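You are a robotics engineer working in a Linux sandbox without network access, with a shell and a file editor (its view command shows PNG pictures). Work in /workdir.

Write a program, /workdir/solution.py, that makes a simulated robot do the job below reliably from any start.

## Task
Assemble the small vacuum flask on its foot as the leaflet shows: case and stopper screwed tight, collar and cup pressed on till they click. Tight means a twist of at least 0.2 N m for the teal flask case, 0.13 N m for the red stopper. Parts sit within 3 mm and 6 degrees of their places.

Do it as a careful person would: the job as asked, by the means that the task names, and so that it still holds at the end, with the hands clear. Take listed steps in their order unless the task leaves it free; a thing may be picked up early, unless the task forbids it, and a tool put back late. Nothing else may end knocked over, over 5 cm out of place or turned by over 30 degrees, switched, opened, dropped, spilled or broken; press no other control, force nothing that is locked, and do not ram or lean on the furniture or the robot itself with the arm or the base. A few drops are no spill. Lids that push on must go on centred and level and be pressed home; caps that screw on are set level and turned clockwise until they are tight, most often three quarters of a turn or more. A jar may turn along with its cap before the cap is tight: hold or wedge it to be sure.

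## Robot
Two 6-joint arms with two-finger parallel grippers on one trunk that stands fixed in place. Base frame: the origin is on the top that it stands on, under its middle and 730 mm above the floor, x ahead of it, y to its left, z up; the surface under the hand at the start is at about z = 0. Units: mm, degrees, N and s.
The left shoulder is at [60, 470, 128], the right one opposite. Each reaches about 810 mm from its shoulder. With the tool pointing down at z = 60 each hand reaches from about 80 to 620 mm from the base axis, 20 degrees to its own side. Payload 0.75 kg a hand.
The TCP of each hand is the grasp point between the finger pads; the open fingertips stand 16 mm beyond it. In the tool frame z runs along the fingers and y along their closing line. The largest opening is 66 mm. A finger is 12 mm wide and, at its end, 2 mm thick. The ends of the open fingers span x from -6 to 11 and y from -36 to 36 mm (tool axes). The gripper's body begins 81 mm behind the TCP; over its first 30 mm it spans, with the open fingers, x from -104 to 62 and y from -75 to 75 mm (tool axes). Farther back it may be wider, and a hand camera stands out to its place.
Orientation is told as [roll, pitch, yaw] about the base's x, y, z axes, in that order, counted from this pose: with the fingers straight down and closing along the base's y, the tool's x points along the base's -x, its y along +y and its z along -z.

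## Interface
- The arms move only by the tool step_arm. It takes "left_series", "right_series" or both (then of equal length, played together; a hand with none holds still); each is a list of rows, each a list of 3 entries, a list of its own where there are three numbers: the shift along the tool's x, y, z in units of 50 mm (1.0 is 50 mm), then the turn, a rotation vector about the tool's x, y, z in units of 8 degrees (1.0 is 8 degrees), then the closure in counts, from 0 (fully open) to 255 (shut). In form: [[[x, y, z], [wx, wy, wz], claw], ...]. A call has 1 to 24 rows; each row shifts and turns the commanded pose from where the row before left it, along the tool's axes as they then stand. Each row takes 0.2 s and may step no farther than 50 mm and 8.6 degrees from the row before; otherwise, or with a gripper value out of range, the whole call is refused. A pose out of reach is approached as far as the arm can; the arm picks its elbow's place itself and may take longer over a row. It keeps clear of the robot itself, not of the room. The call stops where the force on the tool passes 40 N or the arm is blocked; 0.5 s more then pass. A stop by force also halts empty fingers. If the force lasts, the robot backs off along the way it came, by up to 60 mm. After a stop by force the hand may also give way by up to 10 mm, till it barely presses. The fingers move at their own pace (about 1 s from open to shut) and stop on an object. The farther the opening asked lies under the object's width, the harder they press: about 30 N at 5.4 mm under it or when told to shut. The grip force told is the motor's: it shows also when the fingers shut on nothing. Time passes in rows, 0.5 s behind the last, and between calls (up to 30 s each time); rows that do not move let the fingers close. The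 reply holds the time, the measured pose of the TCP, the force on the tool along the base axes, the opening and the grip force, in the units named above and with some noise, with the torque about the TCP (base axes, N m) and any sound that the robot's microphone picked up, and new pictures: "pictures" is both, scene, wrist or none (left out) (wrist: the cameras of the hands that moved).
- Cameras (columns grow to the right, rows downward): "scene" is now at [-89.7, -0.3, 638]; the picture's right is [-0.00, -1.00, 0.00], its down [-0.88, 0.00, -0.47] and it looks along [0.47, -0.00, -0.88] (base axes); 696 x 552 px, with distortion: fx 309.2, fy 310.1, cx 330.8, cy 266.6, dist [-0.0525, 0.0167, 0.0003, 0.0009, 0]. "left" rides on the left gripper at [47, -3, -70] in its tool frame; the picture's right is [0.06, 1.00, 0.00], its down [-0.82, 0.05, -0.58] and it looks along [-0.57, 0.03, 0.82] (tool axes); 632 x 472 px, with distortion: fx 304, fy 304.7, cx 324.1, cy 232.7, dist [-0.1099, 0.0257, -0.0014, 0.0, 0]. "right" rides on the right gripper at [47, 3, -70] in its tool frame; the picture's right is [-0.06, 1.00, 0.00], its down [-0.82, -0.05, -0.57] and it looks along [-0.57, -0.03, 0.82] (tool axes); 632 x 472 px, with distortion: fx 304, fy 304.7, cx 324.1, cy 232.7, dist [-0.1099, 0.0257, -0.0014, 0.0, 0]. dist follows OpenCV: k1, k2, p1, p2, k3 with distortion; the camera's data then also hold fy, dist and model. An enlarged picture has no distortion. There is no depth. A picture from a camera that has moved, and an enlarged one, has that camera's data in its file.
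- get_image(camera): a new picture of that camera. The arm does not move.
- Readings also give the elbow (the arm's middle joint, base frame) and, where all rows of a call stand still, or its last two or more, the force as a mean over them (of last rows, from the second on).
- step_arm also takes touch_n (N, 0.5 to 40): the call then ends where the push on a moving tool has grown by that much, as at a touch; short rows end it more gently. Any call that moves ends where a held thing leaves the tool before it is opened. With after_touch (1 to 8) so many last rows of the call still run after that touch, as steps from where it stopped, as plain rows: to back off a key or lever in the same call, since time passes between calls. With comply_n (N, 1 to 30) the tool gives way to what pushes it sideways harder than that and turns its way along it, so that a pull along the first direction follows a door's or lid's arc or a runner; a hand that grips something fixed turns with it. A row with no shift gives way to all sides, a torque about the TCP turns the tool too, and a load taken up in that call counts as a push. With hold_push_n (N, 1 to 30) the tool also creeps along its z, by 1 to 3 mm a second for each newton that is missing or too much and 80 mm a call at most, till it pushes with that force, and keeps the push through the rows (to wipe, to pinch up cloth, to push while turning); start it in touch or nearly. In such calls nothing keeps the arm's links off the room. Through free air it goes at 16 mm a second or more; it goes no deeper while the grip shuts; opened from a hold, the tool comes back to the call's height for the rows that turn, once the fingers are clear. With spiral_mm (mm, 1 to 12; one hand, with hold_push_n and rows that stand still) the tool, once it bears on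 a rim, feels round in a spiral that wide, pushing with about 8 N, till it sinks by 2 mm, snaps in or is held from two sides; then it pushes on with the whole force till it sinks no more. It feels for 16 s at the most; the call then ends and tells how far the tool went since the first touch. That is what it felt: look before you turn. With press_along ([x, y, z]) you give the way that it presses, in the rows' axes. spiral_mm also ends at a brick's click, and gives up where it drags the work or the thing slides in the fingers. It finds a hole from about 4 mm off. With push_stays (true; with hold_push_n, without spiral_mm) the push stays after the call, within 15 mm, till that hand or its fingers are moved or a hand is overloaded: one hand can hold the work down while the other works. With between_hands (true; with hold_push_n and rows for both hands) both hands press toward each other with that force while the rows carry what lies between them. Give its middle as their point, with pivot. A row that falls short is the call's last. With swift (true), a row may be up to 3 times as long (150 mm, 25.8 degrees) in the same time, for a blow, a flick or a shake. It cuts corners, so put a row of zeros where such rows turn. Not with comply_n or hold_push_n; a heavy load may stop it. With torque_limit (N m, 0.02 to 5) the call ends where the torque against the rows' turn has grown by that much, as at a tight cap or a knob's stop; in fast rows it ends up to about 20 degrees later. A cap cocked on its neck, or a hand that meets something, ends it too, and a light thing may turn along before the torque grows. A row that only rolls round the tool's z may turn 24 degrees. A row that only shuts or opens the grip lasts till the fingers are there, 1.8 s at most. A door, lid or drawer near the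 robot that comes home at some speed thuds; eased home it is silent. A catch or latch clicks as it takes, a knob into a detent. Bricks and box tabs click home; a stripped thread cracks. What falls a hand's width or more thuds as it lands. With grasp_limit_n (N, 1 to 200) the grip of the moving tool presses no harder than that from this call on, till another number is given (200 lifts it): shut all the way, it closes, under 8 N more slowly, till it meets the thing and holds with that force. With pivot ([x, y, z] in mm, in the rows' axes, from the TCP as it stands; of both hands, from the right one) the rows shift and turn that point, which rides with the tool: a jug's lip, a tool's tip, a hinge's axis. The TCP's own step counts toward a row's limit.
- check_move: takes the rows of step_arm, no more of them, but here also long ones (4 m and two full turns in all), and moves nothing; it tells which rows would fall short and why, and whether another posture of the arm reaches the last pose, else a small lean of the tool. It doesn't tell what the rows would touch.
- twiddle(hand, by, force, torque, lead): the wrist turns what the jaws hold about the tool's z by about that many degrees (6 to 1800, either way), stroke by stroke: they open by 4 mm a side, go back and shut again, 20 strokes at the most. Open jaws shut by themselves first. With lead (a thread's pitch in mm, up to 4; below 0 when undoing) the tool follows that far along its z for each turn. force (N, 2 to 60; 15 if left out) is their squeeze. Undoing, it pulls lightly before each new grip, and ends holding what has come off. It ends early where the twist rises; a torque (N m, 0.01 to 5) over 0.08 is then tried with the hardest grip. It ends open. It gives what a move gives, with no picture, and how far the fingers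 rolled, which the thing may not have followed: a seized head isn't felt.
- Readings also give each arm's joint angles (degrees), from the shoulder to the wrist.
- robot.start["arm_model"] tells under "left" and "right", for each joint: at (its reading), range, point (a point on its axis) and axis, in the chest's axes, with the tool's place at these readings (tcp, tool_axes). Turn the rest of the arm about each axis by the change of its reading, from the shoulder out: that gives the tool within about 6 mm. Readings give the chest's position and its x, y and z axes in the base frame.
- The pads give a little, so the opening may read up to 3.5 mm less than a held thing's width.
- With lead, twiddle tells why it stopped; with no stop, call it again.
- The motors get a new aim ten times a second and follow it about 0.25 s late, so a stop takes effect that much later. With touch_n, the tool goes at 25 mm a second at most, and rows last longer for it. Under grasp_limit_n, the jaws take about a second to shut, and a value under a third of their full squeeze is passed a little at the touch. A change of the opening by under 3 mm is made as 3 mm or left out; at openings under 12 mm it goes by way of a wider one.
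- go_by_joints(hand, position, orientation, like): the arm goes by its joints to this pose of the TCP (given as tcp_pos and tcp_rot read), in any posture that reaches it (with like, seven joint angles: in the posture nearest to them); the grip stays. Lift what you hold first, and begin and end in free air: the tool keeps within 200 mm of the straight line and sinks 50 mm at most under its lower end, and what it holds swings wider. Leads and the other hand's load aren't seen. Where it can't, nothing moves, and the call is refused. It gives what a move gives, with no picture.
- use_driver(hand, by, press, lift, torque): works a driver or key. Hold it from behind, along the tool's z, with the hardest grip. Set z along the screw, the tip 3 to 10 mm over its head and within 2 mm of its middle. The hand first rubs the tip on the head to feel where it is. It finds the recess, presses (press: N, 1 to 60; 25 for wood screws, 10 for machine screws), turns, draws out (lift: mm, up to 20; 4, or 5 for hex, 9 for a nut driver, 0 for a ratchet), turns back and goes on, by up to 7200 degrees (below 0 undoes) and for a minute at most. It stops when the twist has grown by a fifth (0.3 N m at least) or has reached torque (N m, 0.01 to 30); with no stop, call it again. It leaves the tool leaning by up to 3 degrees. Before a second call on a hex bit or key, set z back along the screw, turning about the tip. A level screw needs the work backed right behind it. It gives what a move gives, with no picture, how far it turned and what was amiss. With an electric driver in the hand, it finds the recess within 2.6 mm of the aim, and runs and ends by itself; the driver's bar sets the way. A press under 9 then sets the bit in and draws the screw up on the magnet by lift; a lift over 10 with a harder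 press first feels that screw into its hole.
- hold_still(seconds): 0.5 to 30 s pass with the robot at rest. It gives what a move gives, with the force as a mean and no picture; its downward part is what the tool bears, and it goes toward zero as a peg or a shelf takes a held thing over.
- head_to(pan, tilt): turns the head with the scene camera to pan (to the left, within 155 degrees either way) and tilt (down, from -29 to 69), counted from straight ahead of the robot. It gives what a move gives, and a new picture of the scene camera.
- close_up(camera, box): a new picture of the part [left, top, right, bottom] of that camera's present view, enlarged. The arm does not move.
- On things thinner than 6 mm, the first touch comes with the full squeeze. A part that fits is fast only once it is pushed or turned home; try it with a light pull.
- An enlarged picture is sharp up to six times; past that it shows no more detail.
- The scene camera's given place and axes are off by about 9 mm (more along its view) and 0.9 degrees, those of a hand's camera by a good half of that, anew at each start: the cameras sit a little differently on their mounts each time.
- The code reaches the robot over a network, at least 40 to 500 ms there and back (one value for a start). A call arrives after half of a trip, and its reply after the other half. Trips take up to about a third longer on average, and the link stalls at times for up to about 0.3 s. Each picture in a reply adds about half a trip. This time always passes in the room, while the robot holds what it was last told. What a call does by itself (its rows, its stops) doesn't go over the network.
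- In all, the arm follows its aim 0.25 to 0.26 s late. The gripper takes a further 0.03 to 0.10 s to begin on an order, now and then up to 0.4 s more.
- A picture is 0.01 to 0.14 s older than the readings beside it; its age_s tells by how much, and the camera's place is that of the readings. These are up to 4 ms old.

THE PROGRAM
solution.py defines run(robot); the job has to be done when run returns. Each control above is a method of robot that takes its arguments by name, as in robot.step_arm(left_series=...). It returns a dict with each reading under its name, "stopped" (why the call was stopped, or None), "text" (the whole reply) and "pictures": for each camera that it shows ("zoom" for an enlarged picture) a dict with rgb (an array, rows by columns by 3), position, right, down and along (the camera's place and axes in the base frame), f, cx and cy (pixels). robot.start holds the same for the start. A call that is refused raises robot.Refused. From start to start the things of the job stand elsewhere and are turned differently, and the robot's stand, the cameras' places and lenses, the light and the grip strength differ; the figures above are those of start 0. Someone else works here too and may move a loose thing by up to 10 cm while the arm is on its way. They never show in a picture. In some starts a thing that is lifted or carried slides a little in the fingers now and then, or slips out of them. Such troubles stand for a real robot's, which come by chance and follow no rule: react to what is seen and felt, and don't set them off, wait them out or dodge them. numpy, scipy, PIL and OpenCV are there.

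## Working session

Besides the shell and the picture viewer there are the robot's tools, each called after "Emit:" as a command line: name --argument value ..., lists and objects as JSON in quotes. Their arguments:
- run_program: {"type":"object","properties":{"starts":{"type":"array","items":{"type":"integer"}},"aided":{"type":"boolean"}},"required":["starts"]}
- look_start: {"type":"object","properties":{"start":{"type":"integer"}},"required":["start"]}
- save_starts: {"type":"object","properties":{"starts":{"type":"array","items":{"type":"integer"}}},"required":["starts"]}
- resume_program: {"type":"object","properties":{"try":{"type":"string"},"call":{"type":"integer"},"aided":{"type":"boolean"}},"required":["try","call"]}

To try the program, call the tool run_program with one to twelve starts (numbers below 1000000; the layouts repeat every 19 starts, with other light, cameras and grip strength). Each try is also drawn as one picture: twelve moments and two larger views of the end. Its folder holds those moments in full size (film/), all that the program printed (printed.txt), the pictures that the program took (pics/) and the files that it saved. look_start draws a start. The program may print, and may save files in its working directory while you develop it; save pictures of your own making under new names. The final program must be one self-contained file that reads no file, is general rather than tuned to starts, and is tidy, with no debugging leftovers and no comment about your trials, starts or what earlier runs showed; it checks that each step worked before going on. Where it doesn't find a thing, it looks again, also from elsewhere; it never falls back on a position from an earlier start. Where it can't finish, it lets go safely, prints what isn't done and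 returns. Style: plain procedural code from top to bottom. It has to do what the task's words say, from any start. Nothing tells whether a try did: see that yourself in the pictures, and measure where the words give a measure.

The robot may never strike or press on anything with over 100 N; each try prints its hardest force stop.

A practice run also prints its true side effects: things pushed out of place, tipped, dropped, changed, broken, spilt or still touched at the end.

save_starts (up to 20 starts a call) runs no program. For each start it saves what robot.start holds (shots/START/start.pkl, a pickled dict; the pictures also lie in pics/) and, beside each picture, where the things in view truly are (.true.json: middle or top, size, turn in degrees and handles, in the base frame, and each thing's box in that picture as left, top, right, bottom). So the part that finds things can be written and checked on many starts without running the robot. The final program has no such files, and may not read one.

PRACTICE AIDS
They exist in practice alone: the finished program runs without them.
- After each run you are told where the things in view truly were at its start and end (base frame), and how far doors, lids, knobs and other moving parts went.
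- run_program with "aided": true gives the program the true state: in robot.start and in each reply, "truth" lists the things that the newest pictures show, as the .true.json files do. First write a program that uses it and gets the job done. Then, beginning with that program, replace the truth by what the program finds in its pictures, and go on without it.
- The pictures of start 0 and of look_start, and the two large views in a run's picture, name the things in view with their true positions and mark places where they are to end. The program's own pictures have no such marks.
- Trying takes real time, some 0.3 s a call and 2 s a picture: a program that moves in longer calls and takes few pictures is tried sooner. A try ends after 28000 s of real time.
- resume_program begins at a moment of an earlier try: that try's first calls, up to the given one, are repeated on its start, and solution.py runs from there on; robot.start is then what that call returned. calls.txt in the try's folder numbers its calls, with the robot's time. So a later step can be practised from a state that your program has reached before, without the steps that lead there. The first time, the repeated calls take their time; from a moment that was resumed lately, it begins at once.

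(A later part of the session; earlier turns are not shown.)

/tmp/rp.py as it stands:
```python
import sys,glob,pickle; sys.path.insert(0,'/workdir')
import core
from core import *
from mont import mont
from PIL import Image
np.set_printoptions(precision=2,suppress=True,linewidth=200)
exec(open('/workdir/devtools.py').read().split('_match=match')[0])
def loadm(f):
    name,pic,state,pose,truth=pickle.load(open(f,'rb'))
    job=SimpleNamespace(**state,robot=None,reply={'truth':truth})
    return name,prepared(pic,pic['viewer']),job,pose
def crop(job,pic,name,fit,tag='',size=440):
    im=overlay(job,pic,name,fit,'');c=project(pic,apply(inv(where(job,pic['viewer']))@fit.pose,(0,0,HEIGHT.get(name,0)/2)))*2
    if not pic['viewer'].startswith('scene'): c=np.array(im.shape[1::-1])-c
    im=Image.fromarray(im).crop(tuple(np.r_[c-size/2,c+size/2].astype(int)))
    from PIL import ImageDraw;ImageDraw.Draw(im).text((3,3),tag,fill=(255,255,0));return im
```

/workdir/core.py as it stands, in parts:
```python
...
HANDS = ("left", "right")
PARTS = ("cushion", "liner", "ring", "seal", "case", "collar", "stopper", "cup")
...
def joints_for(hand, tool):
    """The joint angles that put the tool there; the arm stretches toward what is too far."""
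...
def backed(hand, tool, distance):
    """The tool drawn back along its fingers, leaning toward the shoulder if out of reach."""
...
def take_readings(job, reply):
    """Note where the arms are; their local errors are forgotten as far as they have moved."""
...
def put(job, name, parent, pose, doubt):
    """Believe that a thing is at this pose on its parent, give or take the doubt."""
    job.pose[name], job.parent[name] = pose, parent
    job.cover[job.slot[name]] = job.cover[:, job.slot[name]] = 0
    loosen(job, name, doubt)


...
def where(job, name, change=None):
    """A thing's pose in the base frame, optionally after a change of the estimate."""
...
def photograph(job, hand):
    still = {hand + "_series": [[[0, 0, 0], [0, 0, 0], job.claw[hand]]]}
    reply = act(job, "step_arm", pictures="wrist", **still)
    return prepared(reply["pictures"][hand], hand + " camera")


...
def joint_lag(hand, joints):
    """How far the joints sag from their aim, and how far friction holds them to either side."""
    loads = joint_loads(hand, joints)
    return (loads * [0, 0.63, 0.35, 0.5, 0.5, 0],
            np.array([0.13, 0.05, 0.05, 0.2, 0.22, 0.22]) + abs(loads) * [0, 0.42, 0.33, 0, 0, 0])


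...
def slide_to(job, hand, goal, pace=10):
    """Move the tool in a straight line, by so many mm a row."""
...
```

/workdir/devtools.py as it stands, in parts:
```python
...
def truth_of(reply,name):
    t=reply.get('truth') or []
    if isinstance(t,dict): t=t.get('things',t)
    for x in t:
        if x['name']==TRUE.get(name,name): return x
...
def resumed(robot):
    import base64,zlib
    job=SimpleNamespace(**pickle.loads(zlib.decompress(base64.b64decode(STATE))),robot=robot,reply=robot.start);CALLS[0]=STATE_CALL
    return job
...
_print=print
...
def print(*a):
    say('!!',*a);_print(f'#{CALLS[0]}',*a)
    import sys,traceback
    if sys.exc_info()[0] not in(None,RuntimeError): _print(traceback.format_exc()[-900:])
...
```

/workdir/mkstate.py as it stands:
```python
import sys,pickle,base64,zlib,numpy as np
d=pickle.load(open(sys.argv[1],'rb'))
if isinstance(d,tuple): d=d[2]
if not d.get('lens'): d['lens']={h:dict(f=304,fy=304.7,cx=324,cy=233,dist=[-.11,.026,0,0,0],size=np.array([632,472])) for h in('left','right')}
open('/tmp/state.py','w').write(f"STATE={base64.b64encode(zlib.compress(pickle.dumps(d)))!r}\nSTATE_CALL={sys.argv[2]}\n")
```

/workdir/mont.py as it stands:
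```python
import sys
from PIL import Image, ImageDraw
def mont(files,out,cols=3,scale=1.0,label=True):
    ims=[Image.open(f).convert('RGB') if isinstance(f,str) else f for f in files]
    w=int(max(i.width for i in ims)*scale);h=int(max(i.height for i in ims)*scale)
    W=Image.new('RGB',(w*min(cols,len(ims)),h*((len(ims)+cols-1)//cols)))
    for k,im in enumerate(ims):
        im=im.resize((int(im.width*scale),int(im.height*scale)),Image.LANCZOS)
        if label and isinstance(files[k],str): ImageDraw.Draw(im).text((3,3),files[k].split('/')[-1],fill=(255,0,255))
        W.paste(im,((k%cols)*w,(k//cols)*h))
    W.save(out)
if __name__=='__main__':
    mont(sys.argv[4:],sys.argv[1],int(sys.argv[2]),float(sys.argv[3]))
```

Emit:
run_program --starts '[59,57,43,44,45,46]'

```text
start 59: the program ran to its end; ended at 1218 s after 618 calls; force stops 0; side effects: none; picture: runs/046_start59/film.png
truly, at the start (base frame, mm): black liner cushion middle [62.0, 321.0, 10.0], turned 40.0 degrees; silvered glass liner middle [9.0, 139.0, 24.0], turned -155.0 degrees; orange shoulder ring middle [241.0, 352.0, 7.0], turned 143.0 degrees; white mouth seal middle [378.0, 136.0, 6.0], turned -18.0 degrees; teal flask case middle [299.0, -254.0, 24.0], turned 91.0 degrees; cream pouring collar middle [310.0, 26.0, 11.0], turned -71.0 degrees; red stopper middle [225.0, -119.0, 15.0], turned 145.0 degrees; cream cup middle [48.0, -263.0, 29.0], turned 99.0 degrees; flask leaflet middle [524.0, 30.0, 133.0], turned -90.0 degrees; flask foot middle [200.0, 30.0, 16.0], turned -90.0 degrees
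truly, at the end (base frame, mm): teal flask case middle [204.0, 41.0, 105.0], turned -108.0 degrees; cream cup middle [200.0, 30.0, 195.0], turned 27.0 degrees; burnt flower die middle [170.0, 640.0, 16.0], turned -90.0 degrees
#45 Trouble: the cushion is not where it was.
#618 The flask is assembled.

start 57: the program ran to its end; ended at 1076 s after 620 calls; force stops 0; side effects: none; picture: runs/046_start57/film.png
truly, at the start (base frame, mm): black liner cushion middle [226.0, 178.0, 10.0], turned -175.0 degrees; silvered glass liner middle [259.0, 303.0, 24.0], turned 67.0 degrees; orange shoulder ring middle [93.0, 129.0, 7.0], turned -72.0 degrees; white mouth seal middle [108.0, 38.0, 6.0], turned -49.0 degrees; teal flask case middle [379.0, -123.0, 24.0], turned -6.0 degrees; cream pouring collar middle [252.0, -195.0, 11.0], turned -10.0 degrees; red stopper middle [420.0, 25.0, 15.0], turned -72.0 degrees; cream cup middle [273.0, -320.0, 29.0], turned -162.0 degrees; flask foot middle [250.0, 30.0, 16.0], turned -90.0 degrees; flask leaflet middle [575.0, -8.0, 133.0], turned -89.0 degrees
truly, at the end (base frame, mm): teal flask case middle [256.0, 40.0, 105.0], turned -121.0 degrees; cream cup middle [250.0, 30.0, 194.0], turned 159.0 degrees; burnt flower die middle [220.0, 640.0, 16.0], turned -90.0 degrees; silver foil guide middle [260.0, 820.0, 40.0], turned -90.0 degrees; black die frame middle [260.0, 820.0, 29.0], turned -90.0 degrees
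#620 The flask is assembled.

start 43: the program ran to its end; ended at 1103 s after 596 calls; force stops 0; side effects: none; picture: runs/046_start43/film.png
truly, at the start (base frame, mm): black liner cushion middle [256.0, 46.0, 10.0], turned 38.0 degrees; silvered glass liner middle [442.0, -144.0, 24.0], turned -32.0 degrees; orange shoulder ring middle [193.0, -39.0, 7.0], turned 72.0 degrees; white mouth seal middle [465.0, 63.0, 6.0], turned 116.0 degrees; teal flask case middle [387.0, -471.0, 24.0], turned 74.0 degrees; cream pouring collar middle [156.0, -300.0, 11.0], turned -68.0 degrees; red stopper middle [399.0, -2.0, 15.0], turned -15.0 degrees; cream cup middle [322.0, -206.0, 29.0], turned 7.0 degrees; flask foot middle [300.0, -70.0, 16.0], turned -90.0 degrees; flask leaflet middle [623.0, -55.0, 133.0], turned -90.0 degrees
truly, at the end (base frame, mm): teal flask case middle [308.0, -61.0, 105.0], turned -129.0 degrees; cream pouring collar middle [300.0, -70.0, 193.0], turned 93.0 degrees; red stopper middle [300.0, -70.0, 203.0], turned -93.0 degrees; cream cup middle [300.0, -70.0, 194.0], turned 20.0 degrees; burnt flower die middle [270.0, 540.0, 16.0], turned -90.0 degrees; silver foil guide middle [310.0, 720.0, 40.0], turned -90.0 degrees; new flower die middle [310.0, 720.0, 32.0], turned -90.0 degrees; black die frame middle [310.0, 720.0, 29.0], turned -90.0 degrees
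#596 The flask is assembled.

start 44: the program ran to its end; ended at 1845 s after 833 calls; force stops 0; side effects: fl foot tipped; picture: runs/046_start44/film.png
truly, at the start (base frame, mm): black liner cushion middle [161.0, 31.0, 10.0], turned -119.0 degrees; silvered glass liner middle [383.0, 282.0, 24.0], turned -74.0 degrees; orange shoulder ring middle [449.0, 80.0, 7.0], turned 98.0 degrees; white mouth seal middle [209.0, 132.0, 6.0], turned -146.0 degrees; teal flask case middle [443.0, -162.0, 24.0], turned -166.0 degrees; cream pouring collar middle [129.0, 101.0, 11.0], turned -7.0 degrees; red stopper middle [192.0, -141.0, 15.0], turned 27.0 degrees; cream cup middle [212.0, -241.0, 29.0], turned -19.0 degrees; flask foot middle [300.0, 30.0, 16.0], turned -90.0 degrees; flask leaflet middle [624.0, 30.0, 133.0], turned -90.0 degrees
truly, at the end (base frame, mm): teal flask case middle [342.0, -236.0, 28.0], turned 180.0 degrees; cream pouring collar middle [129.0, 101.0, 11.0], turned -7.0 degrees; red stopper middle [192.0, -141.0, 15.0], turned 27.0 degrees; cream cup middle [212.0, -241.0, 29.0], turned -19.0 degrees; flask foot middle [331.0, -333.0, 33.0], turned 179.0 degrees; burnt flower die middle [270.0, 640.0, 16.0], turned -90.0 degrees; silver foil guide middle [310.0, 820.0, 40.0], turned -90.0 degrees; black die frame middle [310.0, 820.0, 29.0], turned -90.0 degrees
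#256 Trouble: the case is not in its seat.
#383 Trouble: the case does not go into its seat.
#405 The seal has left its place.
#411 The ring has left its place.
#417 The liner has left its place.
#423 The cushion has left its place.
#557 Trouble: the cushion is nowhere to be seen.
#695 Trouble: the cushion is nowhere to be seen.
#833 Trouble: the cushion is nowhere to be seen.
#833 Not done: cushion, liner, ring, seal, case, collar, stopper, cup.

start 45: the program ran to its end; ended at 1232 s after 681 calls; force stops 0; side effects: none; picture: runs/046_start45/film.png
truly, at the start (base frame, mm): black liner cushion middle [165.0, -90.0, 10.0], turned -92.0 degrees; silvered glass liner middle [230.0, 159.0, 24.0], turned 121.0 degrees; orange shoulder ring middle [362.0, 373.0, 7.0], turned -160.0 degrees; white mouth seal middle [413.0, 268.0, 6.0], turned -89.0 degrees; teal flask case middle [350.0, -78.0, 24.0], turned 111.0 degrees; cream pouring collar middle [446.0, 68.0, 11.0], turned 93.0 degrees; red stopper middle [194.0, -257.0, 15.0], turned -67.0 degrees; cream cup middle [310.0, -170.0, 29.0], turned 175.0 degrees; flask foot middle [300.0, 30.0, 16.0], turned -90.0 degrees; flask leaflet middle [607.0, -6.0, 133.0], turned -85.0 degrees
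truly, at the end (base frame, mm): teal flask case middle [306.0, 40.0, 105.0], turned -124.0 degrees; cream cup middle [300.0, 30.0, 194.0], turned -167.0 degrees; burnt flower die middle [270.0, 640.0, 16.0], turned -90.0 degrees; silver foil guide middle [310.0, 820.0, 40.0], turned -90.0 degrees; black die frame middle [310.0, 820.0, 29.0], turned -90.0 degrees
#397 Trouble: the stopper slipped out of the fingers.
#681 The flask is assembled.

start 46: the program ran to its end; ended at 1191 s after 576 calls; force stops 0; side effects: none; picture: runs/046_start46/film.png
truly, at the start (base frame, mm): black liner cushion middle [237.0, -204.0, 10.0], turned 153.0 degrees; silvered glass liner middle [474.0, -205.0, 24.0], turned -136.0 degrees; orange shoulder ring middle [309.0, 160.0, 7.0], turned 65.0 degrees; white mouth seal middle [195.0, -89.0, 6.0], turned 118.0 degrees; teal flask case middle [472.0, 68.0, 24.0], turned 167.0 degrees; cream pouring collar middle [291.0, -309.0, 11.0], turned 167.0 degrees; red stopper middle [337.0, -171.0, 15.0], turned -171.0 degrees; cream cup middle [457.0, -96.0, 29.0], turned -90.0 degrees; flask foot middle [300.0, -70.0, 16.0], turned -90.0 degrees; flask leaflet middle [627.0, -62.0, 133.0], turned -91.0 degrees
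truly, at the end (base frame, mm): teal flask case middle [289.0, -73.0, 105.0], turned 13.0 degrees; cream pouring collar middle [300.0, -70.0, 193.0], turned 135.0 degrees; red stopper middle [300.0, -70.0, 203.0], turned 74.0 degrees; cream cup middle [300.0, -70.0, 195.0], turned -60.0 degrees; burnt flower die middle [270.0, 540.0, 16.0], turned -90.0 degrees; silver foil guide middle [310.0, 720.0, 40.0], turned -90.0 degrees; new flower die middle [310.0, 720.0, 32.0], turned -90.0 degrees; black die frame middle [310.0, 720.0, 29.0], turned -90.0 degrees
#576 The flask is assembled.
```

```bash
cd /workdir; awk '/> mount case/{f=1} f{print} /has left its place/{if(f) exit}' runs/046_start44/dev.txt | grep -v "survey" | sed "s/step_arm //; s/  */ /g; s/'\(left\|right\)_series': //; s/ sd \[.*//; s/ cpu.*//" | cut -c1-150 | awk '{print}' | head -150
```

```text
> mount case
> way_to_seat case
< way_to_seat part=case tilt=-80 width=59 shut=0 opening=66 back=90 cost=0.8 hand=right turn=180
> way_to_drag
< way_to_drag None
> pick
 #200 320.1s r {2} at [ 246. -471.3 279.4] F [0.6, 0.4, -0.4] open 66.0 grip 0.1 
 #201 324.1s r {17} at [ 408.4 -102.1 121.3] F [-4.2, -3.8, -0.7] open 66.0 grip 0.0 
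 065@202 right case share 0.82 n 500 surprise 2.6 step [-2.06 1.46 1.17 0.05 -0.03 -0.1 ]
 #203 326.3s r {3} at [ 409.7 -102.7 101.4] F [1.9, 3.0, 0.0] open 66.0 grip 0.1 
 #204 327.1s r {1} at [ 409.1 -105.1 94.5] F [3.7, 3.6, 0.3] open 66.0 grip 0.1 
 #205 327.9s r {1} at [ 409.9 -106.1 98.1] F [-0.3, -0.5, -1.7] open 66.0 grip 0.0 
 066@206 right case share 0.85 n 496 surprise 2.1 step [-0.96 0.06 0.74 0.02 -0.08 -0.06]
 #207 330.8s r {7} at [ 413.8 -116. 40.1] F [0.9, 1.2, 1.6] open 66.0 grip 0.0 
 #208 331.6s r {1} at [ 413.6 -117.8 36.1] F [0.3, 0.6, 1.4] open 66.0 grip 0.1 
 #209 332.4s r {1} at [ 412.3 -117.6 33.2] F [-2.1, -3.4, -0.7] open 66.0 grip 0.0 
 #210 333.3s r {1} at [ 412.1 -116.6 32.7] F [-0.8, -2.0, 0.2] open 66.0 grip 0.0 
 #211 334.1s r {1} at [ 413.1 -115.2 31.2] F [1.1, 2.0, 1.7] open 66.0 grip 0.0 
 #212 334.9s r {1} at [ 413.1 -115.9 30.8] F [-0.8, -0.4, 1.1] open 66.0 grip 0.1 
 #213 336.6s r {2, 'grasp_limit_n': 200} at [ 412.5 -117.4 30.9] F [-0.1, -1.1, 2.5] open 56.2 grip 32.9 
 067@214 right case share 0.80 n 460 surprise 2.9 step [ 1.55 -1.08 -1.09 -0.45 -0.2 -0.05]
 #215 341.4s r {4} at [ 411.5 -117.8 61.4] F [0.0, -1.4, -4.0] open 56.2 grip 32.7 
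 068@216 right case share 0.79 n 460 surprise 1.1 step [-0.18 0.03 -0.55 -0. 0.08 0.01]
< pick None
> insert
 #217 349.0s r {17} at [235.5 0.6 333.3] F [0.1, 0.2, -2.0] open 56.2 grip 32.3 
 069@218 right case share 0.82 n 460 surprise 1.3 step [-0.2 0.12 -0.44 0.04 0.07 0.01]
 070@218 right foot share 0.77 n 108 surprise 2.4 step [ 5.04 0.84 0.01 0.15 -0.72 -0.24]
 071@218 right ring share 0.86 n 160 surprise 2.8 step [-1.15 0.25 0.67 -0.08 -0.36 0.23]
 072@218 right seal share 0.72 n 289 surprise 1.1 step [-0.24 -0.31 1.37 0.12 -0.11 0.01]
 #219 353.9s r {3} at seat+[ -1.6 -2.8 181.2] 0.3deg F [-3.7, -3.2, -2.3] open 56.2 grip 32.6 
 #220 354.8s r {1} at seat+[ 2.6 0.7 173. ] 0.8deg F [0.6, 0.5, 1.3] open 56.2 grip 32.3 
 #221 355.5s r {1} at seat+[ 1. 0.5 171.7] 0.2deg F [2.1, 2.1, 0.2] open 56.2 grip 32.6 
> lower right case 165 1.2
 #222 356.5s r {1} at seat+[ 0.4 -0. 166.7] 0.3deg F [1.7, 1.8, -0.2] open 56.2 grip 32.7 
 #223 357.3s r {1} at seat+[ 1.6 1. 166.5] 0.2deg F [1.5, 2.4, 0.3] open 56.2 grip 32.3 
 #224 358.1s r {1} at seat+[ 0.5 0.1 165.4] 0.4deg F [1.5, 3.3, -1.0] open 56.2 grip 32.8 
 #225 358.9s r {1} at seat+[ 0. -0.5 163.1] 0.5deg F [1.6, 1.3, 0.9] open 56.2 grip 32.0 
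< lower 163.07186265359348
 073@226 right case share 0.84 n 460 surprise 0.2 step [-0.6 0.28 -0.27 0.1 0.23 0.06]
 074@226 right foot share 0.86 n 153 surprise 1.1 step [-0.66 0.45 -0. 0.06 0.09 0.02]
 075@226 right ring share 0.81 n 26 surprise 1.2 step [-0.08 -0.34 0.27 0. -0.01 0.02]
> lower right case 161.5 0.8
 #227 363.6s r {1} at seat+[ 0. -0.5 159.9] 0.4deg F [2.7, 1.9, 1.3] open 56.2 grip 32.6 
< lower 159.92546044192443
> lower right case 110 1.5
 #228 364.8s r {3} at seat+[ 0.7 -0.9 147.6] 0.3deg F [0.1, 0.4, 0.8] open 56.2 grip 32.7 
 #229 365.8s r {2} at seat+[ 1.4 0. 137.8] 0.2deg F [0.6, 0.3, 1.1] open 56.2 grip 32.5 
 #230 366.8s r {2} at seat+[ 1.6 0.4 131.2] 0.2deg F [1.0, 0.8, 0.0] open 56.2 grip 32.2 
 #231 367.6s r {1} at seat+[ -0.4 -0.7 129.8] 0.6deg F [-0.9, -1.2, -0.2] open 56.2 grip 32.1 
 #232 368.4s r {1} at seat+[ 0.4 -0.3 125.5] 0.6deg F [0.2, 0.8, 0.4] open 56.2 grip 32.4 
 #233 369.2s r {1} at seat+[ 0.8 -0.6 118.6] 0.7deg F [1.0, 0.4, 0.5] open 56.2 grip 32.0 
 #234 370.0s r {1} at seat+[ 0.8 -1. 116. ] 0.7deg F [0.0, 0.4, 1.0] open 56.2 grip 32.4 
 #235 370.7s r {1} at seat+[ 0.9 -0.9 112.2] 0.7deg F [-0.1, 0.7, 0.8] open 56.2 grip 32.6 
 #236 371.5s r {1} at seat+[ 1. -0.6 110.4] 0.6deg F [1.2, 0.9, 0.6] open 56.2 grip 32.4 
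< lower 110.3939124842276
 077@237 right case share 0.86 n 461 surprise 0.3 step [ 0.02 -0.05 -0.04 -0.02 0. -0. ]
 078@237 right foot share 0.86 n 177 surprise 1.9 step [ 0.67 -0. -0.29 -0.01 -0.05 -0.07]
 #238 377.8s r {11} at seat+[ 1.1 -0.6 25.3] 0.3deg F [0.9, -0.1, 0.0] open 56.2 grip 32.9 
 081@239 right case share 0.84 n 461 surprise 0.3 step [ 0.02 -0.05 -0.03 -0.02 -0. -0. ]
 082@239 right foot share 0.78 n 170 surprise 1.3 step [ 0.41 0.21 -0.86 -0.02 -0.04 -0.07]
> lower right case 7 1.2
 #240 381.9s r {1} at seat+[ 0.6 -0.3 21.1] 0.2deg F [0.8, 0.2, 1.1] open 56.2 grip 32.5 
 #241 382.7s r {1} at seat+[ 0.5 -0.6 17.2] 0.2deg F [1.9, -0.4, 1.0] open 56.2 grip 32.6 
 #242 383.5s r {1} at seat+[ 0.5 -0.1 14. ] 0.2deg F [0.3, -0.2, 0.1] open 56.2 grip 32.5 
 #243 384.3s r {1} at seat+[ 0.8 0.1 12. ] 0.2deg F [0.7, 0.8, -0.1] open 56.2 grip 32.4 
 #244 385.1s r {1} at seat+[ 0.7 -0.1 8.5] 0.3deg F [1.4, 0.0, 0.6] open 56.2 grip 32.9 
 #245 385.9s r {1} at seat+[0.5 0.5 8.5] 0.2deg F [0.7, -1.4, 2.3] open 56.2 grip 32.4 
 #246 386.7s r {1} at seat+[0.5 0.5 8.3] 0.2deg F [-1.1, -0.2, 3.3] open 56.2 grip 32.6 
 #247 387.4s r {1} at seat+[0.5 0.9 8.3] 0.3deg F [-1.3, -0.6, 4.0] open 56.2 grip 32.9 
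< lower 8.283376983467917
 #248 388.6s r {2} at [293.5 29. 164.3] F [0.8, 0.0, 3.1] open 66.0 grip 0.1 
 #249 390.2s r {5} at [316.6 -9.5 170.6] F [3.5, 3.2, 1.1] open 66.0 grip 0.0 
> inspect right case 8
 085@250 right foot share 0.68 n 294 surprise 2.0 step [-0.68 0.48 -0.48 0.05 0.06 0.02]
 086@250 right case share 0.15 n 492 surprise 0.7 step [-0.14 -0.11 -0.26 -0.06 -0.64 -0. ]
> seen_closely case
 #251 396.3s l {16} at [271.1 70.3 280.9] F [-1.5, 2.8, -1.7] open 27.0 grip 0.0 
 087@252 left case share 0.19 n 503 surprise 1.9 step [ 1.34 1.29 -0.8 -1.08 -0.3 0.04]
 #253 401.4s l {17} at [251.6 469.2 279.2] F [2.2, 0.3, 0.5] open 27.0 grip 0.1 
 #254 407.0s r {24} at [285.3 -16.4 277.5] F [0.7, 0.4, -0.2] open 66.0 grip 0.0 
 088@255 right case share 0.17 n 458 surprise 2.8 step [-1.61 0.08 0.08 -0.73 -2.29 0.06]
 #256 412.3s r {18} at [ 251.5 -469.3 280.2] F [2.6, 1.8, 2.0] open 66.0 grip 0.1 
< seen_closely False
!! Trouble: the case is not in its seat.
> mount case
SEATED case 8 False [ 3.2 -0.1 12.3] 11.0 None
> way_to_seat case
< way_to_seat part=case tilt=-60 width=59 shut=0 opening=66 back=90 cost=0.8 hand=right turn=310
> way_to_drag
< way_to_drag None
> pick
 #261 417.4s r {2} at [ 249.3 -470.8 279.2] F [1.6, -0.2, 0.5] open 66.0 grip 0.1 
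 #262 421.0s r {15} at [370.6 -60. 195.2] F [-3.7, -3.3, -0.3] open 66.0 grip 0.0 
 089@263 right case share 0.78 n 520 surprise 1.6 step [-1.63 1.23 2.6 0.05 0.19 -0. ]
 #264 423.3s r {3} at [358.7 -40.2 190.3] F [2.4, 1.7, 0.6] open 66.0 grip 0.1 
 090@265 right case share 0.81 n 518 surprise 0.5 step [ 0.08 -0.22 0.3 -0.01 0.02 -0. ]
 #266 426.4s r {7} at [316.7 7.5 172.7] F [1.6, 0.8, 1.1] open 66.0 grip 0.0 
 #267 427.2s r {1} at [316.6 8.2 172.1] F [1.8, 0.2, 3.6] open 66.0 grip 0.0 
 #268 428.0s r {1} at [316.7 8.6 171.7] F [2.8, 0.1, 3.5] open 66.0 grip 0.0 
 #269 428.8s r {1} at [316.7 8.6 171.5] F [2.9, 0.7, 6.6] open 66.0 grip 0.1 
 #270 429.5s r {1} at [314.7 6.9 171.6] F [0.1, -1.4, 4.6] open 66.0 grip 0.0 
 #271 430.3s r {1} at [315.8 8.1 171.4] F [2.3, 0.3, 6.7] open 66.0 grip 0.0 
 #272 431.1s go_by_joints r {} at [316.1 8.4 171.6] F [-1.0, -0.7, 1.6] open 66.0 grip 0.1 
 #273 431.9s r {1} at [316.2 8. 172.1] F [-0.7, -0.3, -1.6] open 66.0 grip 0.0 
 #274 433.3s r {2, 'grasp_limit_n': 200} at [316.3 7.9 172.3] F [-0.6, 1.0, 0.2] open 57.0 grip 32.9 
 091@275 right case share 0.72 n 481 surprise 1.4 step [ 0.73 -0.75 0.41 -0.4 -0.02 -0.04]
 #276 440.4s r {17} at seat+[ 2.9 -2.7 171.4] 10.1deg F [-3.8, -4.8, -4.8] open 57.0 grip 33.0 
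 092@277 right case share 0.69 n 482 surprise 1.0 step [-0.04 0.09 0.36 0.03 0.09 -0.02]
< pick None
> insert
 #278 444.8s r {3} at [236.1 29. 336.2] F [2.2, 3.5, -0.4] open 57.0 grip 33.2 
 093@279 right case share 0.72 n 482 surprise 0.5 step [ 0.1 0. 0.3 -0. 0. 0. ]
 094@279 right foot share 0.68 n 143 surprise 0.4 step [ 0.43 0.09 0.07 0.02 -0.05 -0.01]
 095@279 right ring share 0.18 n 167 surprise 0.6 step [-0.2 -0.07 0.17 -0.01 -0.02 0.03]
 096@279 right seal share 0.15 n 287 surprise 0.3 step [-0.09 -0.05 0.05 0. -0.01 0.02]
 #280 449.1s r {2} at seat+[ 0.2 -3.2 179.5] 0.7deg F [-2.7, -2.9, -5.7] open 57.2 grip 32.3 
 #281 449.9s r {1} at seat+[ 0.1 -0. 170.3] 0.4deg F [2.6, 2.4, 0.0] open 57.0 grip 32.7 
 #282 450.6s r {1} at seat+[ 0.2 1.9 168.5] 0.5deg F [2.6, 4.1, -1.1] open 57.0 grip 33.3 
 #283 451.4s r {1} at seat+[ 1.2 -1.5 168.2] 0.7deg F [0.4, -1.2, -5.0] open 57.0 grip 33.4 
 #284 452.2s r {1} at seat+[ 1.3 -1.7 172.3] 0.5deg F [1.3, 0.2, -3.8] open 57.0 grip 33.0 
> lower right case 165 1.2
 #285 453.0s r {1} at seat+[ 1. 0.3 174.7] 0.2deg F [0.9, 1.0, -3.4] open 57.0 grip 32.3 
 #286 453.8s r {1} at seat+[ 0.5 2.1 173.2] 0.6deg F [4.0, 4.7, -0.8] open 57.0 grip 32.8 
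 #287 454.6s r {1} at seat+[ -1.7 -1.1 171.5] 0.1deg F [1.0, 1.6, -3.5] open 57.0 grip 33.3 
 #288 455.4s r {1} at seat+[ 1.9 -0.4 170.6] 0.6deg F [4.1, 4.7, -0.1] open 57.0 grip 32.8 
 #289 456.2s r {1} at seat+[ 1. -1.1 170.6] 0.3deg F [2.3, 3.0, -1.6] open 57.0 grip 33.9 
 #290 457.0s r {1} at seat+[ -0. -0.8 171.5] 0.2deg F [0.9, 1.1, -2.2] open 57.0 grip 33.2 
 #291 457.8s r {1} at seat+[ -0.1 -0.1 167.2] 0.1deg F [3.8, 4.6, -0.6] open 57.0 grip 32.9 
 #292 458.6s r {1} at seat+[ -0.2 0.2 164.3] 0.2deg F [4.9, 4.6, 0.2] open 57.0 grip 33.1 
< lower 164.28154509696597
 097@293 right case share 0.71 n 482 surprise 0.4 step [ 0. -0.02 0.22 -0. 0.02 -0.01]
 098@293 right foot share 0.72 n 176 surprise 1.4 step [-0.81 0.48 -0.76 0.04 0.09 0.03]
> lower right case 161.5 0.8
 #294 462.6s r {1} at seat+[ 0.1 -0. 159. ] 0.2deg F [4.5, 5.5, -0.8] open 57.0 grip 32.6 
< lower 159.01273829390595
> lower right case 110 1.5
 #295 463.8s r {3} at seat+[ 0.7 -0.8 144.1] 0.2deg F [4.2, 4.9, -0.7] open 57.0 grip 32.7 
 #296 464.8s r {2} at seat+[ 0.8 -0.1 134.3] 0.2deg F [4.3, 4.4, -1.3] open 57.0 grip 33.3 
 #297 465.8s r {2} at seat+[ 2.2 -0.3 126. ] 0.2deg F [4.6, 3.4, -0.7] open 57.0 grip 32.8 
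 #298 466.5s r {1} at seat+[ 0.6 0.1 126.7] 0.2deg F [4.0, 2.9, -1.4] open 57.0 grip 32.7 
 #299 467.3s r {1} at seat+[ -0.9 -0.7 121. ] 0.4deg F [4.4, 5.1, -0.8] open 57.0 grip 32.8 
 #300 468.1s r {1} at seat+[ -1.2 -1.3 117.9] 0.5deg F [3.8, 3.5, -0.8] open 57.0 grip 32.8 
 #301 468.9s r {1} at seat+[ 0.3 -0.4 117.9] 0.1deg F [3.1, 3.1, -2.0] open 57.0 grip 32.7 
 #302 469.7s r {1} at seat+[ 1.3 0.6 116. ] 0.4deg F [3.2, 3.2, -1.9] open 57.0 grip 32.9 
 #303 470.6s r {1} at seat+[ 0.8 0.2 115.9] 0.2deg F [3.0, 3.1, -2.7] open 57.0 grip 32.7 
 #304 471.4s r {1} at seat+[ 0.6 -0.5 114.5] 0.2deg F [2.7, 2.2, -1.7] open 57.0 grip 32.9 
 #305 472.2s r {1} at seat+[ 1.4 -0.7 110.9] 0.4deg F [2.9, 2.4, -1.6] open 57.0 grip 33.0 
 #306 473.0s r {1} at seat+[ -0.4 0.3 111.1] 0.4deg F [3.2, 2.4, -1.8] open 57.0 grip 32.2 
 #307 473.8s r {1} at seat+[ -0.8 0.3 108.5] 0.4deg F [2.4, 2.9, -1.3] open 57.0 grip 32.7 
```

View /workdir/runs/046_start44/film.png

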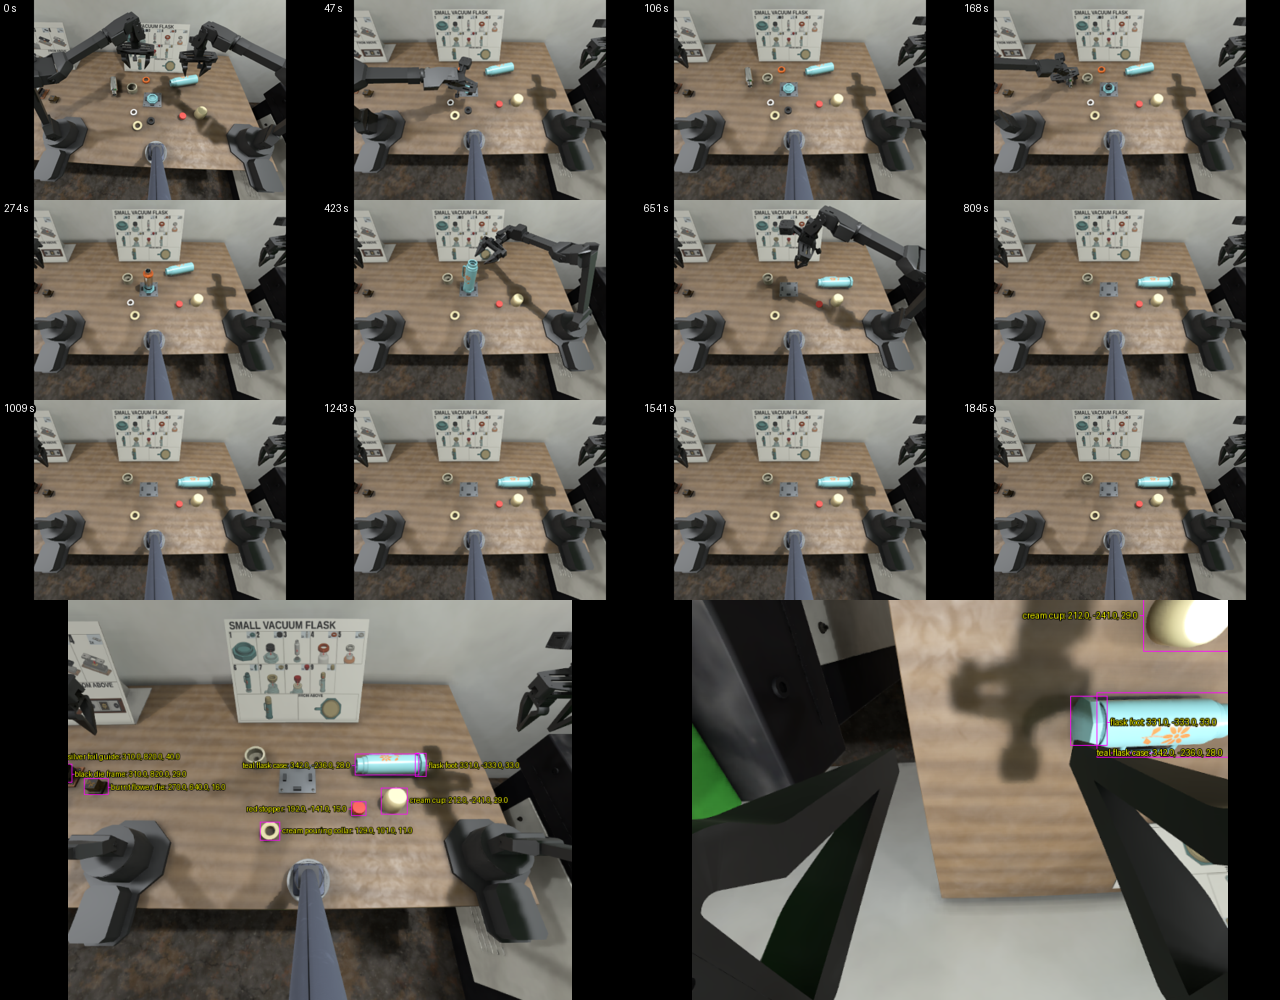

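```bash
cd /workdir; R=runs/046_start44; python3 mont.py /tmp/m.png 3 0.42 $R/m081_case.jpg $R/m086_case.jpg $R/m087_case.jpg $R/m088_case.jpg $R/m089_case.jpg $R/m093_case.jpg
```

```text
(no output)
```

View /tmp/m.png

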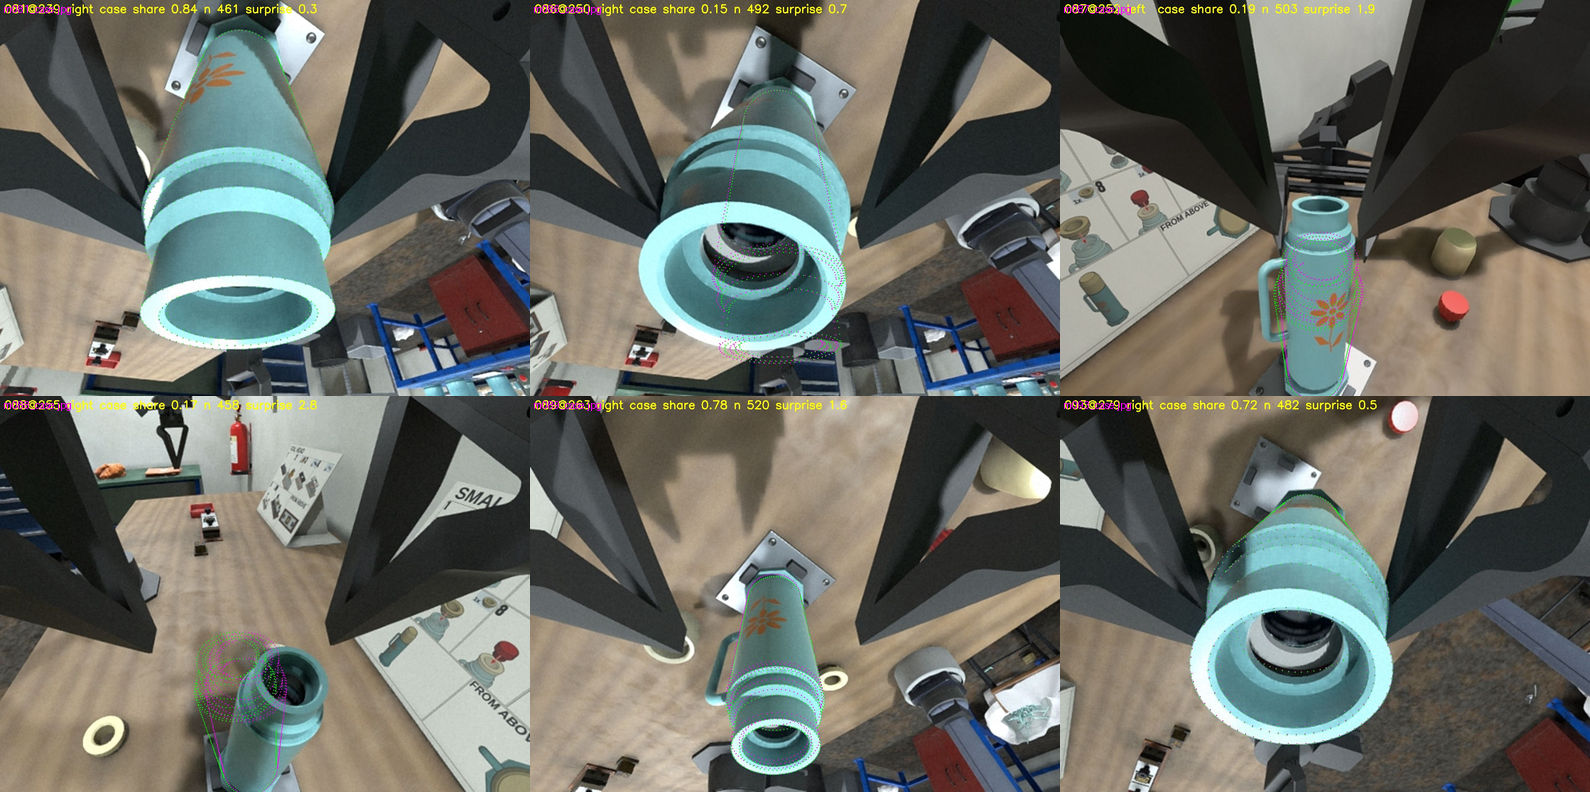

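```bash
cd /workdir; python3 mkstate.py runs/046_start44/m082_foot.pkl 248; cat > /tmp/probe4.py <<'E'

def run(robot):
    job=resumed(robot);h='right';take_readings(job,robot.start);job.aim={'left':None,'right':None}
    job.claw[h]=0
    put(job,'case',None,where(job,'case'),[1,1,1,1.5,1.5,.1])
    def show(tag):
        r=job.reply
        _print(tag,where(job,h)[:3,3].round(1),job.opening[h],r[h+'_ft_force'],[(x['name'][-4:],x['centre'],x['yaw'],x['tilt']) for x in (truth_of(r,'case'),truth_of(r,'foot')) if x])
    photograph(job,h);show('start')
    start=where(job,h)
    for k in range(1,10):
        slide_to(job,h,backed(h,start,5*k));photograph(job,h);show((inv(start)@where(job,h))[:3,3].round(1))
E
cat core.py devtools.py /tmp/state.py /tmp/probe4.py > solution.py
```

```text
(no output)
```

Emit:
resume_program --try "046_start44" --call 248 --aided true

```text
start 44: the program ran to its end; ended at 404 s after 19 calls; force stops 0; side effects: none; picture: runs/047_start44/film.png
truly, at the start (base frame, mm): black liner cushion middle [161.0, 31.0, 10.0], turned -119.0 degrees; silvered glass liner middle [383.0, 282.0, 24.0], turned -74.0 degrees; orange shoulder ring middle [449.0, 80.0, 7.0], turned 98.0 degrees; white mouth seal middle [209.0, 132.0, 6.0], turned -146.0 degrees; teal flask case middle [443.0, -162.0, 24.0], turned -166.0 degrees; cream pouring collar middle [129.0, 101.0, 11.0], turned -7.0 degrees; red stopper middle [192.0, -141.0, 15.0], turned 27.0 degrees; cream cup middle [212.0, -241.0, 29.0], turned -19.0 degrees; flask foot middle [300.0, 30.0, 16.0], turned -90.0 degrees; flask leaflet middle [624.0, 30.0, 133.0], turned -90.0 degrees
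truly, at the end (base frame, mm): silvered glass liner middle [301.0, 29.0, 99.0], turned -29.0 degrees; orange shoulder ring middle [301.0, 29.0, 152.0], turned 85.0 degrees; white mouth seal middle [301.0, 29.0, 172.0], turned -104.0 degrees; teal flask case middle [307.0, 40.0, 113.0], turned -125.0 degrees; cream pouring collar middle [129.0, 101.0, 11.0], turned -7.0 degrees; red stopper middle [192.0, -141.0, 15.0], turned 27.0 degrees; cream cup middle [212.0, -241.0, 29.0], turned -19.0 degrees; flask foot middle [300.0, 30.0, 16.0], turned -90.0 degrees; flask leaflet middle [624.0, 30.0, 133.0], turned -90.0 degrees; burnt flower die middle [270.0, 640.0, 16.0], turned -90.0 degrees; silver foil guide middle [310.0, 820.0, 40.0], turned -90.0 degrees; black die frame middle [310.0, 820.0, 29.0], turned -90.0 degrees
start [294.3  29.4 164.2] 66.0 [0.8, 0.3, 3.4] [('case', [308.0, 42.0, 113.0], -120.0, 1), ('foot', [300.0, 30.0, 16.0], -90.0, 1)]
[-0.5 -2.1 -2. ] [293.5  26.6 164. ] 66.0 [1.3, 3.2, 5.2] [('case', [308.0, 40.0, 113.0], -121.0, 1), ('foot', [300.0, 30.0, 16.0], -90.0, 1)]
[ -7.   -0.8 -12.7] [300.4  17.1 159.5] 66.0 [1.9, 3.2, -1.3] [('case', [307.0, 40.0, 113.0], -125.0, 0), ('foot', [300.0, 30.0, 16.0], -90.0, 0)]
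[  6.2  -0.5 -17.8] [301.9  14.8 173.4] 66.0 [2.1, 1.9, -0.9] [('case', [307.0, 40.0, 113.0], -125.0, 0), ('foot', [300.0, 30.0, 16.0], -90.0, 0)]
[  6.1   0.  -21. ] [303.8  12.3 173.8] 66.0 [-1.1, -1.1, -0.1] [('case', [307.0, 40.0, 113.0], -125.0, 0), ('foot', [300.0, 30.0, 16.0], -90.0, 0)]
[ -3.4  -0.6 -25.8] [306.6   6.5 165.3] 66.0 [0.1, 0.4, 0.6] [('case', [307.0, 40.0, 113.0], -125.0, 0), ('foot', [300.0, 30.0, 16.0], -90.0, 0)]
[ -7.3   0.1 -30.3] [309.8   2.5 162.3] 66.0 [2.3, 1.1, -0.9] [('case', [307.0, 40.0, 113.0], -125.0, 0), ('foot', [300.0, 30.0, 16.0], -90.0, 0)]
[  0.4  -1.  -35.6] [310.7  -1.6 170.8] 66.0 [-0.1, 0.8, -1.0] [('case', [307.0, 40.0, 113.0], -125.0, 0), ('foot', [300.0, 30.0, 16.0], -90.0, 0)]
[  0.5   0.2 -41. ] [314.3  -5.5 171.8] 66.0 [1.2, 1.4, -1.9] [('case', [307.0, 40.0, 113.0], -125.0, 0), ('foot', [300.0, 30.0, 16.0], -90.0, 0)]
[  6.9  -1.2 -48.1] [315.8 -11.4 179.3] 66.0 [2.5, 3.2, -1.4] [('case', [307.0, 40.0, 113.0], -125.0, 0), ('foot', [300.0, 30.0, 16.0], -90.0, 0)]
```

```bash
cd /workdir; cat > /tmp/p6.py <<'E'
exec(open('/tmp/rp.py').read())
import pickle
out={}
for d in sorted(glob.glob('runs/04[26]_start*')):
    rows={h:[] for h in HANDS};last=None
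    for f in sorted(glob.glob(d+'/m*.pkl')):
        name,pic,state,pose,truth=pickle.load(open(f,'rb'))
        h=pic['viewer'].split()[0]
        if h=='scene' or state['aim'][h] is None: continue
        j=state['joints'][h]
        if last is not None and np.allclose(j,last): continue
        last=j
        load=next((p for p in PARTS if state['parent'].get(p)==h),None)
        rows[h].append((j,joints_for(h,state['aim'][h]),load))
    out[d]=rows
pickle.dump(out,open('/tmp/lag.pkl','wb'))
E
python3 /tmp/p6.py; cat > /tmp/p7.py <<'E'
exec(open('/tmp/rp.py').read())
out=pickle.load(open('/tmp/lag.pkl','rb'))
for d,rows in out.items():
  for h in HANDS:
    R=[r for r in rows[h] if r[2] is None]
    if len(R)<10: continue
    A=np.array([a-j+joint_lag(h,j)[0] for j,a,l in R]);F=np.array([joint_lag(h,j)[1] for j,a,l in R])
    q=A/F
    s=''
    for k in range(6):
        p,n=q[q[:,k]>0,k],q[q[:,k]<0,k]
        s+=f' | {np.median(p) if len(p) else 0:+.2f} {np.median(n) if len(n) else 0:+.2f}'
    print(d[5:],h[0],len(R),s)
E
python3 /tmp/p7.py
```

```text
042_start38 l 49  | +0.93 -0.53 | +1.16 -0.82 | +0.79 -1.22 | +0.75 -0.48 | +1.03 -0.79 | +1.13 -1.23
042_start38 r 26  | +1.48 -0.62 | +1.19 -1.17 | +1.50 -0.89 | +1.45 -0.44 | +0.93 -0.97 | +1.06 -0.70
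042_start39 l 19  | +1.86 -0.82 | +1.09 -1.06 | +0.67 -1.00 | +1.06 -0.57 | +0.39 -0.79 | +0.82 -1.37
042_start39 r 44  | +0.98 -0.78 | +1.05 -0.96 | +0.63 -0.89 | +0.63 -0.34 | +1.26 -0.49 | +0.47 -0.91
042_start40 l 39  | +1.76 -0.98 | +1.21 -1.21 | +1.21 -0.80 | +1.21 -0.58 | +0.54 -0.70 | +1.45 -1.07
042_start40 r 32  | +2.71 -0.17 | +0.59 -1.40 | +1.33 -0.71 | +0.27 -1.10 | +2.54 -2.38 | +0.29 -1.71
042_start41 l 41  | +0.37 -0.51 | +1.11 -1.26 | +0.86 -0.54 | +0.44 -0.53 | +0.82 -1.20 | +1.29 -0.40
042_start41 r 22  | +1.27 -0.90 | +1.13 -1.16 | +1.13 -1.37 | +0.75 -0.94 | +1.04 -1.74 | +1.48 -0.94
042_start42 l 43  | +0.87 -0.48 | +1.02 -1.21 | +0.82 -0.79 | +0.58 -0.31 | +1.23 -0.43 | +0.63 -0.70
042_start42 r 17  | +1.58 -0.97 | +1.09 -1.19 | +1.08 -0.25 | +1.41 -0.20 | +0.21 -1.73 | +0.86 -0.46
042_start49 l 47  | +0.90 -0.32 | +0.81 -1.15 | +0.96 -0.56 | +0.45 -0.36 | +0.78 -1.06 | +0.70 -0.57
042_start49 r 14  | +2.08 -0.72 | +1.21 -1.28 | +1.49 -0.63 | +0.68 -0.98 | +0.94 -2.10 | +1.38 -1.40
046_start43 l 14  | +1.32 -1.08 | +1.00 -1.17 | +0.37 -0.67 | +0.94 -0.82 | +0.48 -1.14 | +1.17 -0.97
046_start43 r 47  | +0.59 -0.70 | +0.99 -1.14 | +0.97 -0.70 | +0.56 -0.62 | +0.38 -1.36 | +0.58 -0.75
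046_start44 l 23  | +1.22 -1.01 | +1.15 -1.30 | +1.08 -0.81 | +0.75 -0.51 | +1.46 -0.83 | +0.47 -0.57
046_start44 r 16  | +0.69 -1.36 | +1.20 -1.19 | +0.75 -1.34 | +1.30 -0.09 | +0.34 -0.80 | +0.60 -1.22
046_start45 l 41  | +0.73 -0.36 | +1.09 -0.97 | +1.34 -0.92 | +0.33 -0.79 | +1.23 -1.08 | +1.05 -0.64
046_start45 r 26  | +0.98 -1.36 | +1.22 -1.16 | +1.35 -1.08 | +1.23 -0.39 | +0.96 -1.14 | +0.59 -1.23
046_start46 l 14  | +0.92 -1.19 | +1.20 -1.27 | +0.79 -0.88 | +0.89 -1.53 | +0.95 -1.16 | +1.60 -1.36
046_start46 r 44  | +0.67 -0.66 | +1.25 -1.20 | +0.78 -0.98 | +0.60 -0.52 | +1.49 -0.82 | +0.66 -0.98
046_start57 l 44  | +1.03 -0.53 | +1.11 -0.94 | +0.70 -0.87 | +0.40 -0.29 | +0.82 -0.94 | +0.88 -0.36
046_start57 r 17  | +1.21 -1.04 | +0.96 -1.19 | +1.14 -0.55 | +0.94 -0.72 | +0.33 -0.80 | +0.93 -1.20
046_start59 l 45  | +1.29 -0.93 | +1.24 -1.21 | +0.92 -1.21 | +0.48 -0.44 | +1.36 -0.78 | +0.55 -0.88
046_start59 r 20  | +1.47 -1.16 | +1.04 -1.27 | +0.83 -1.07 | +1.14 -1.16 | +1.35 -1.19 | +0.18 -0.99
```

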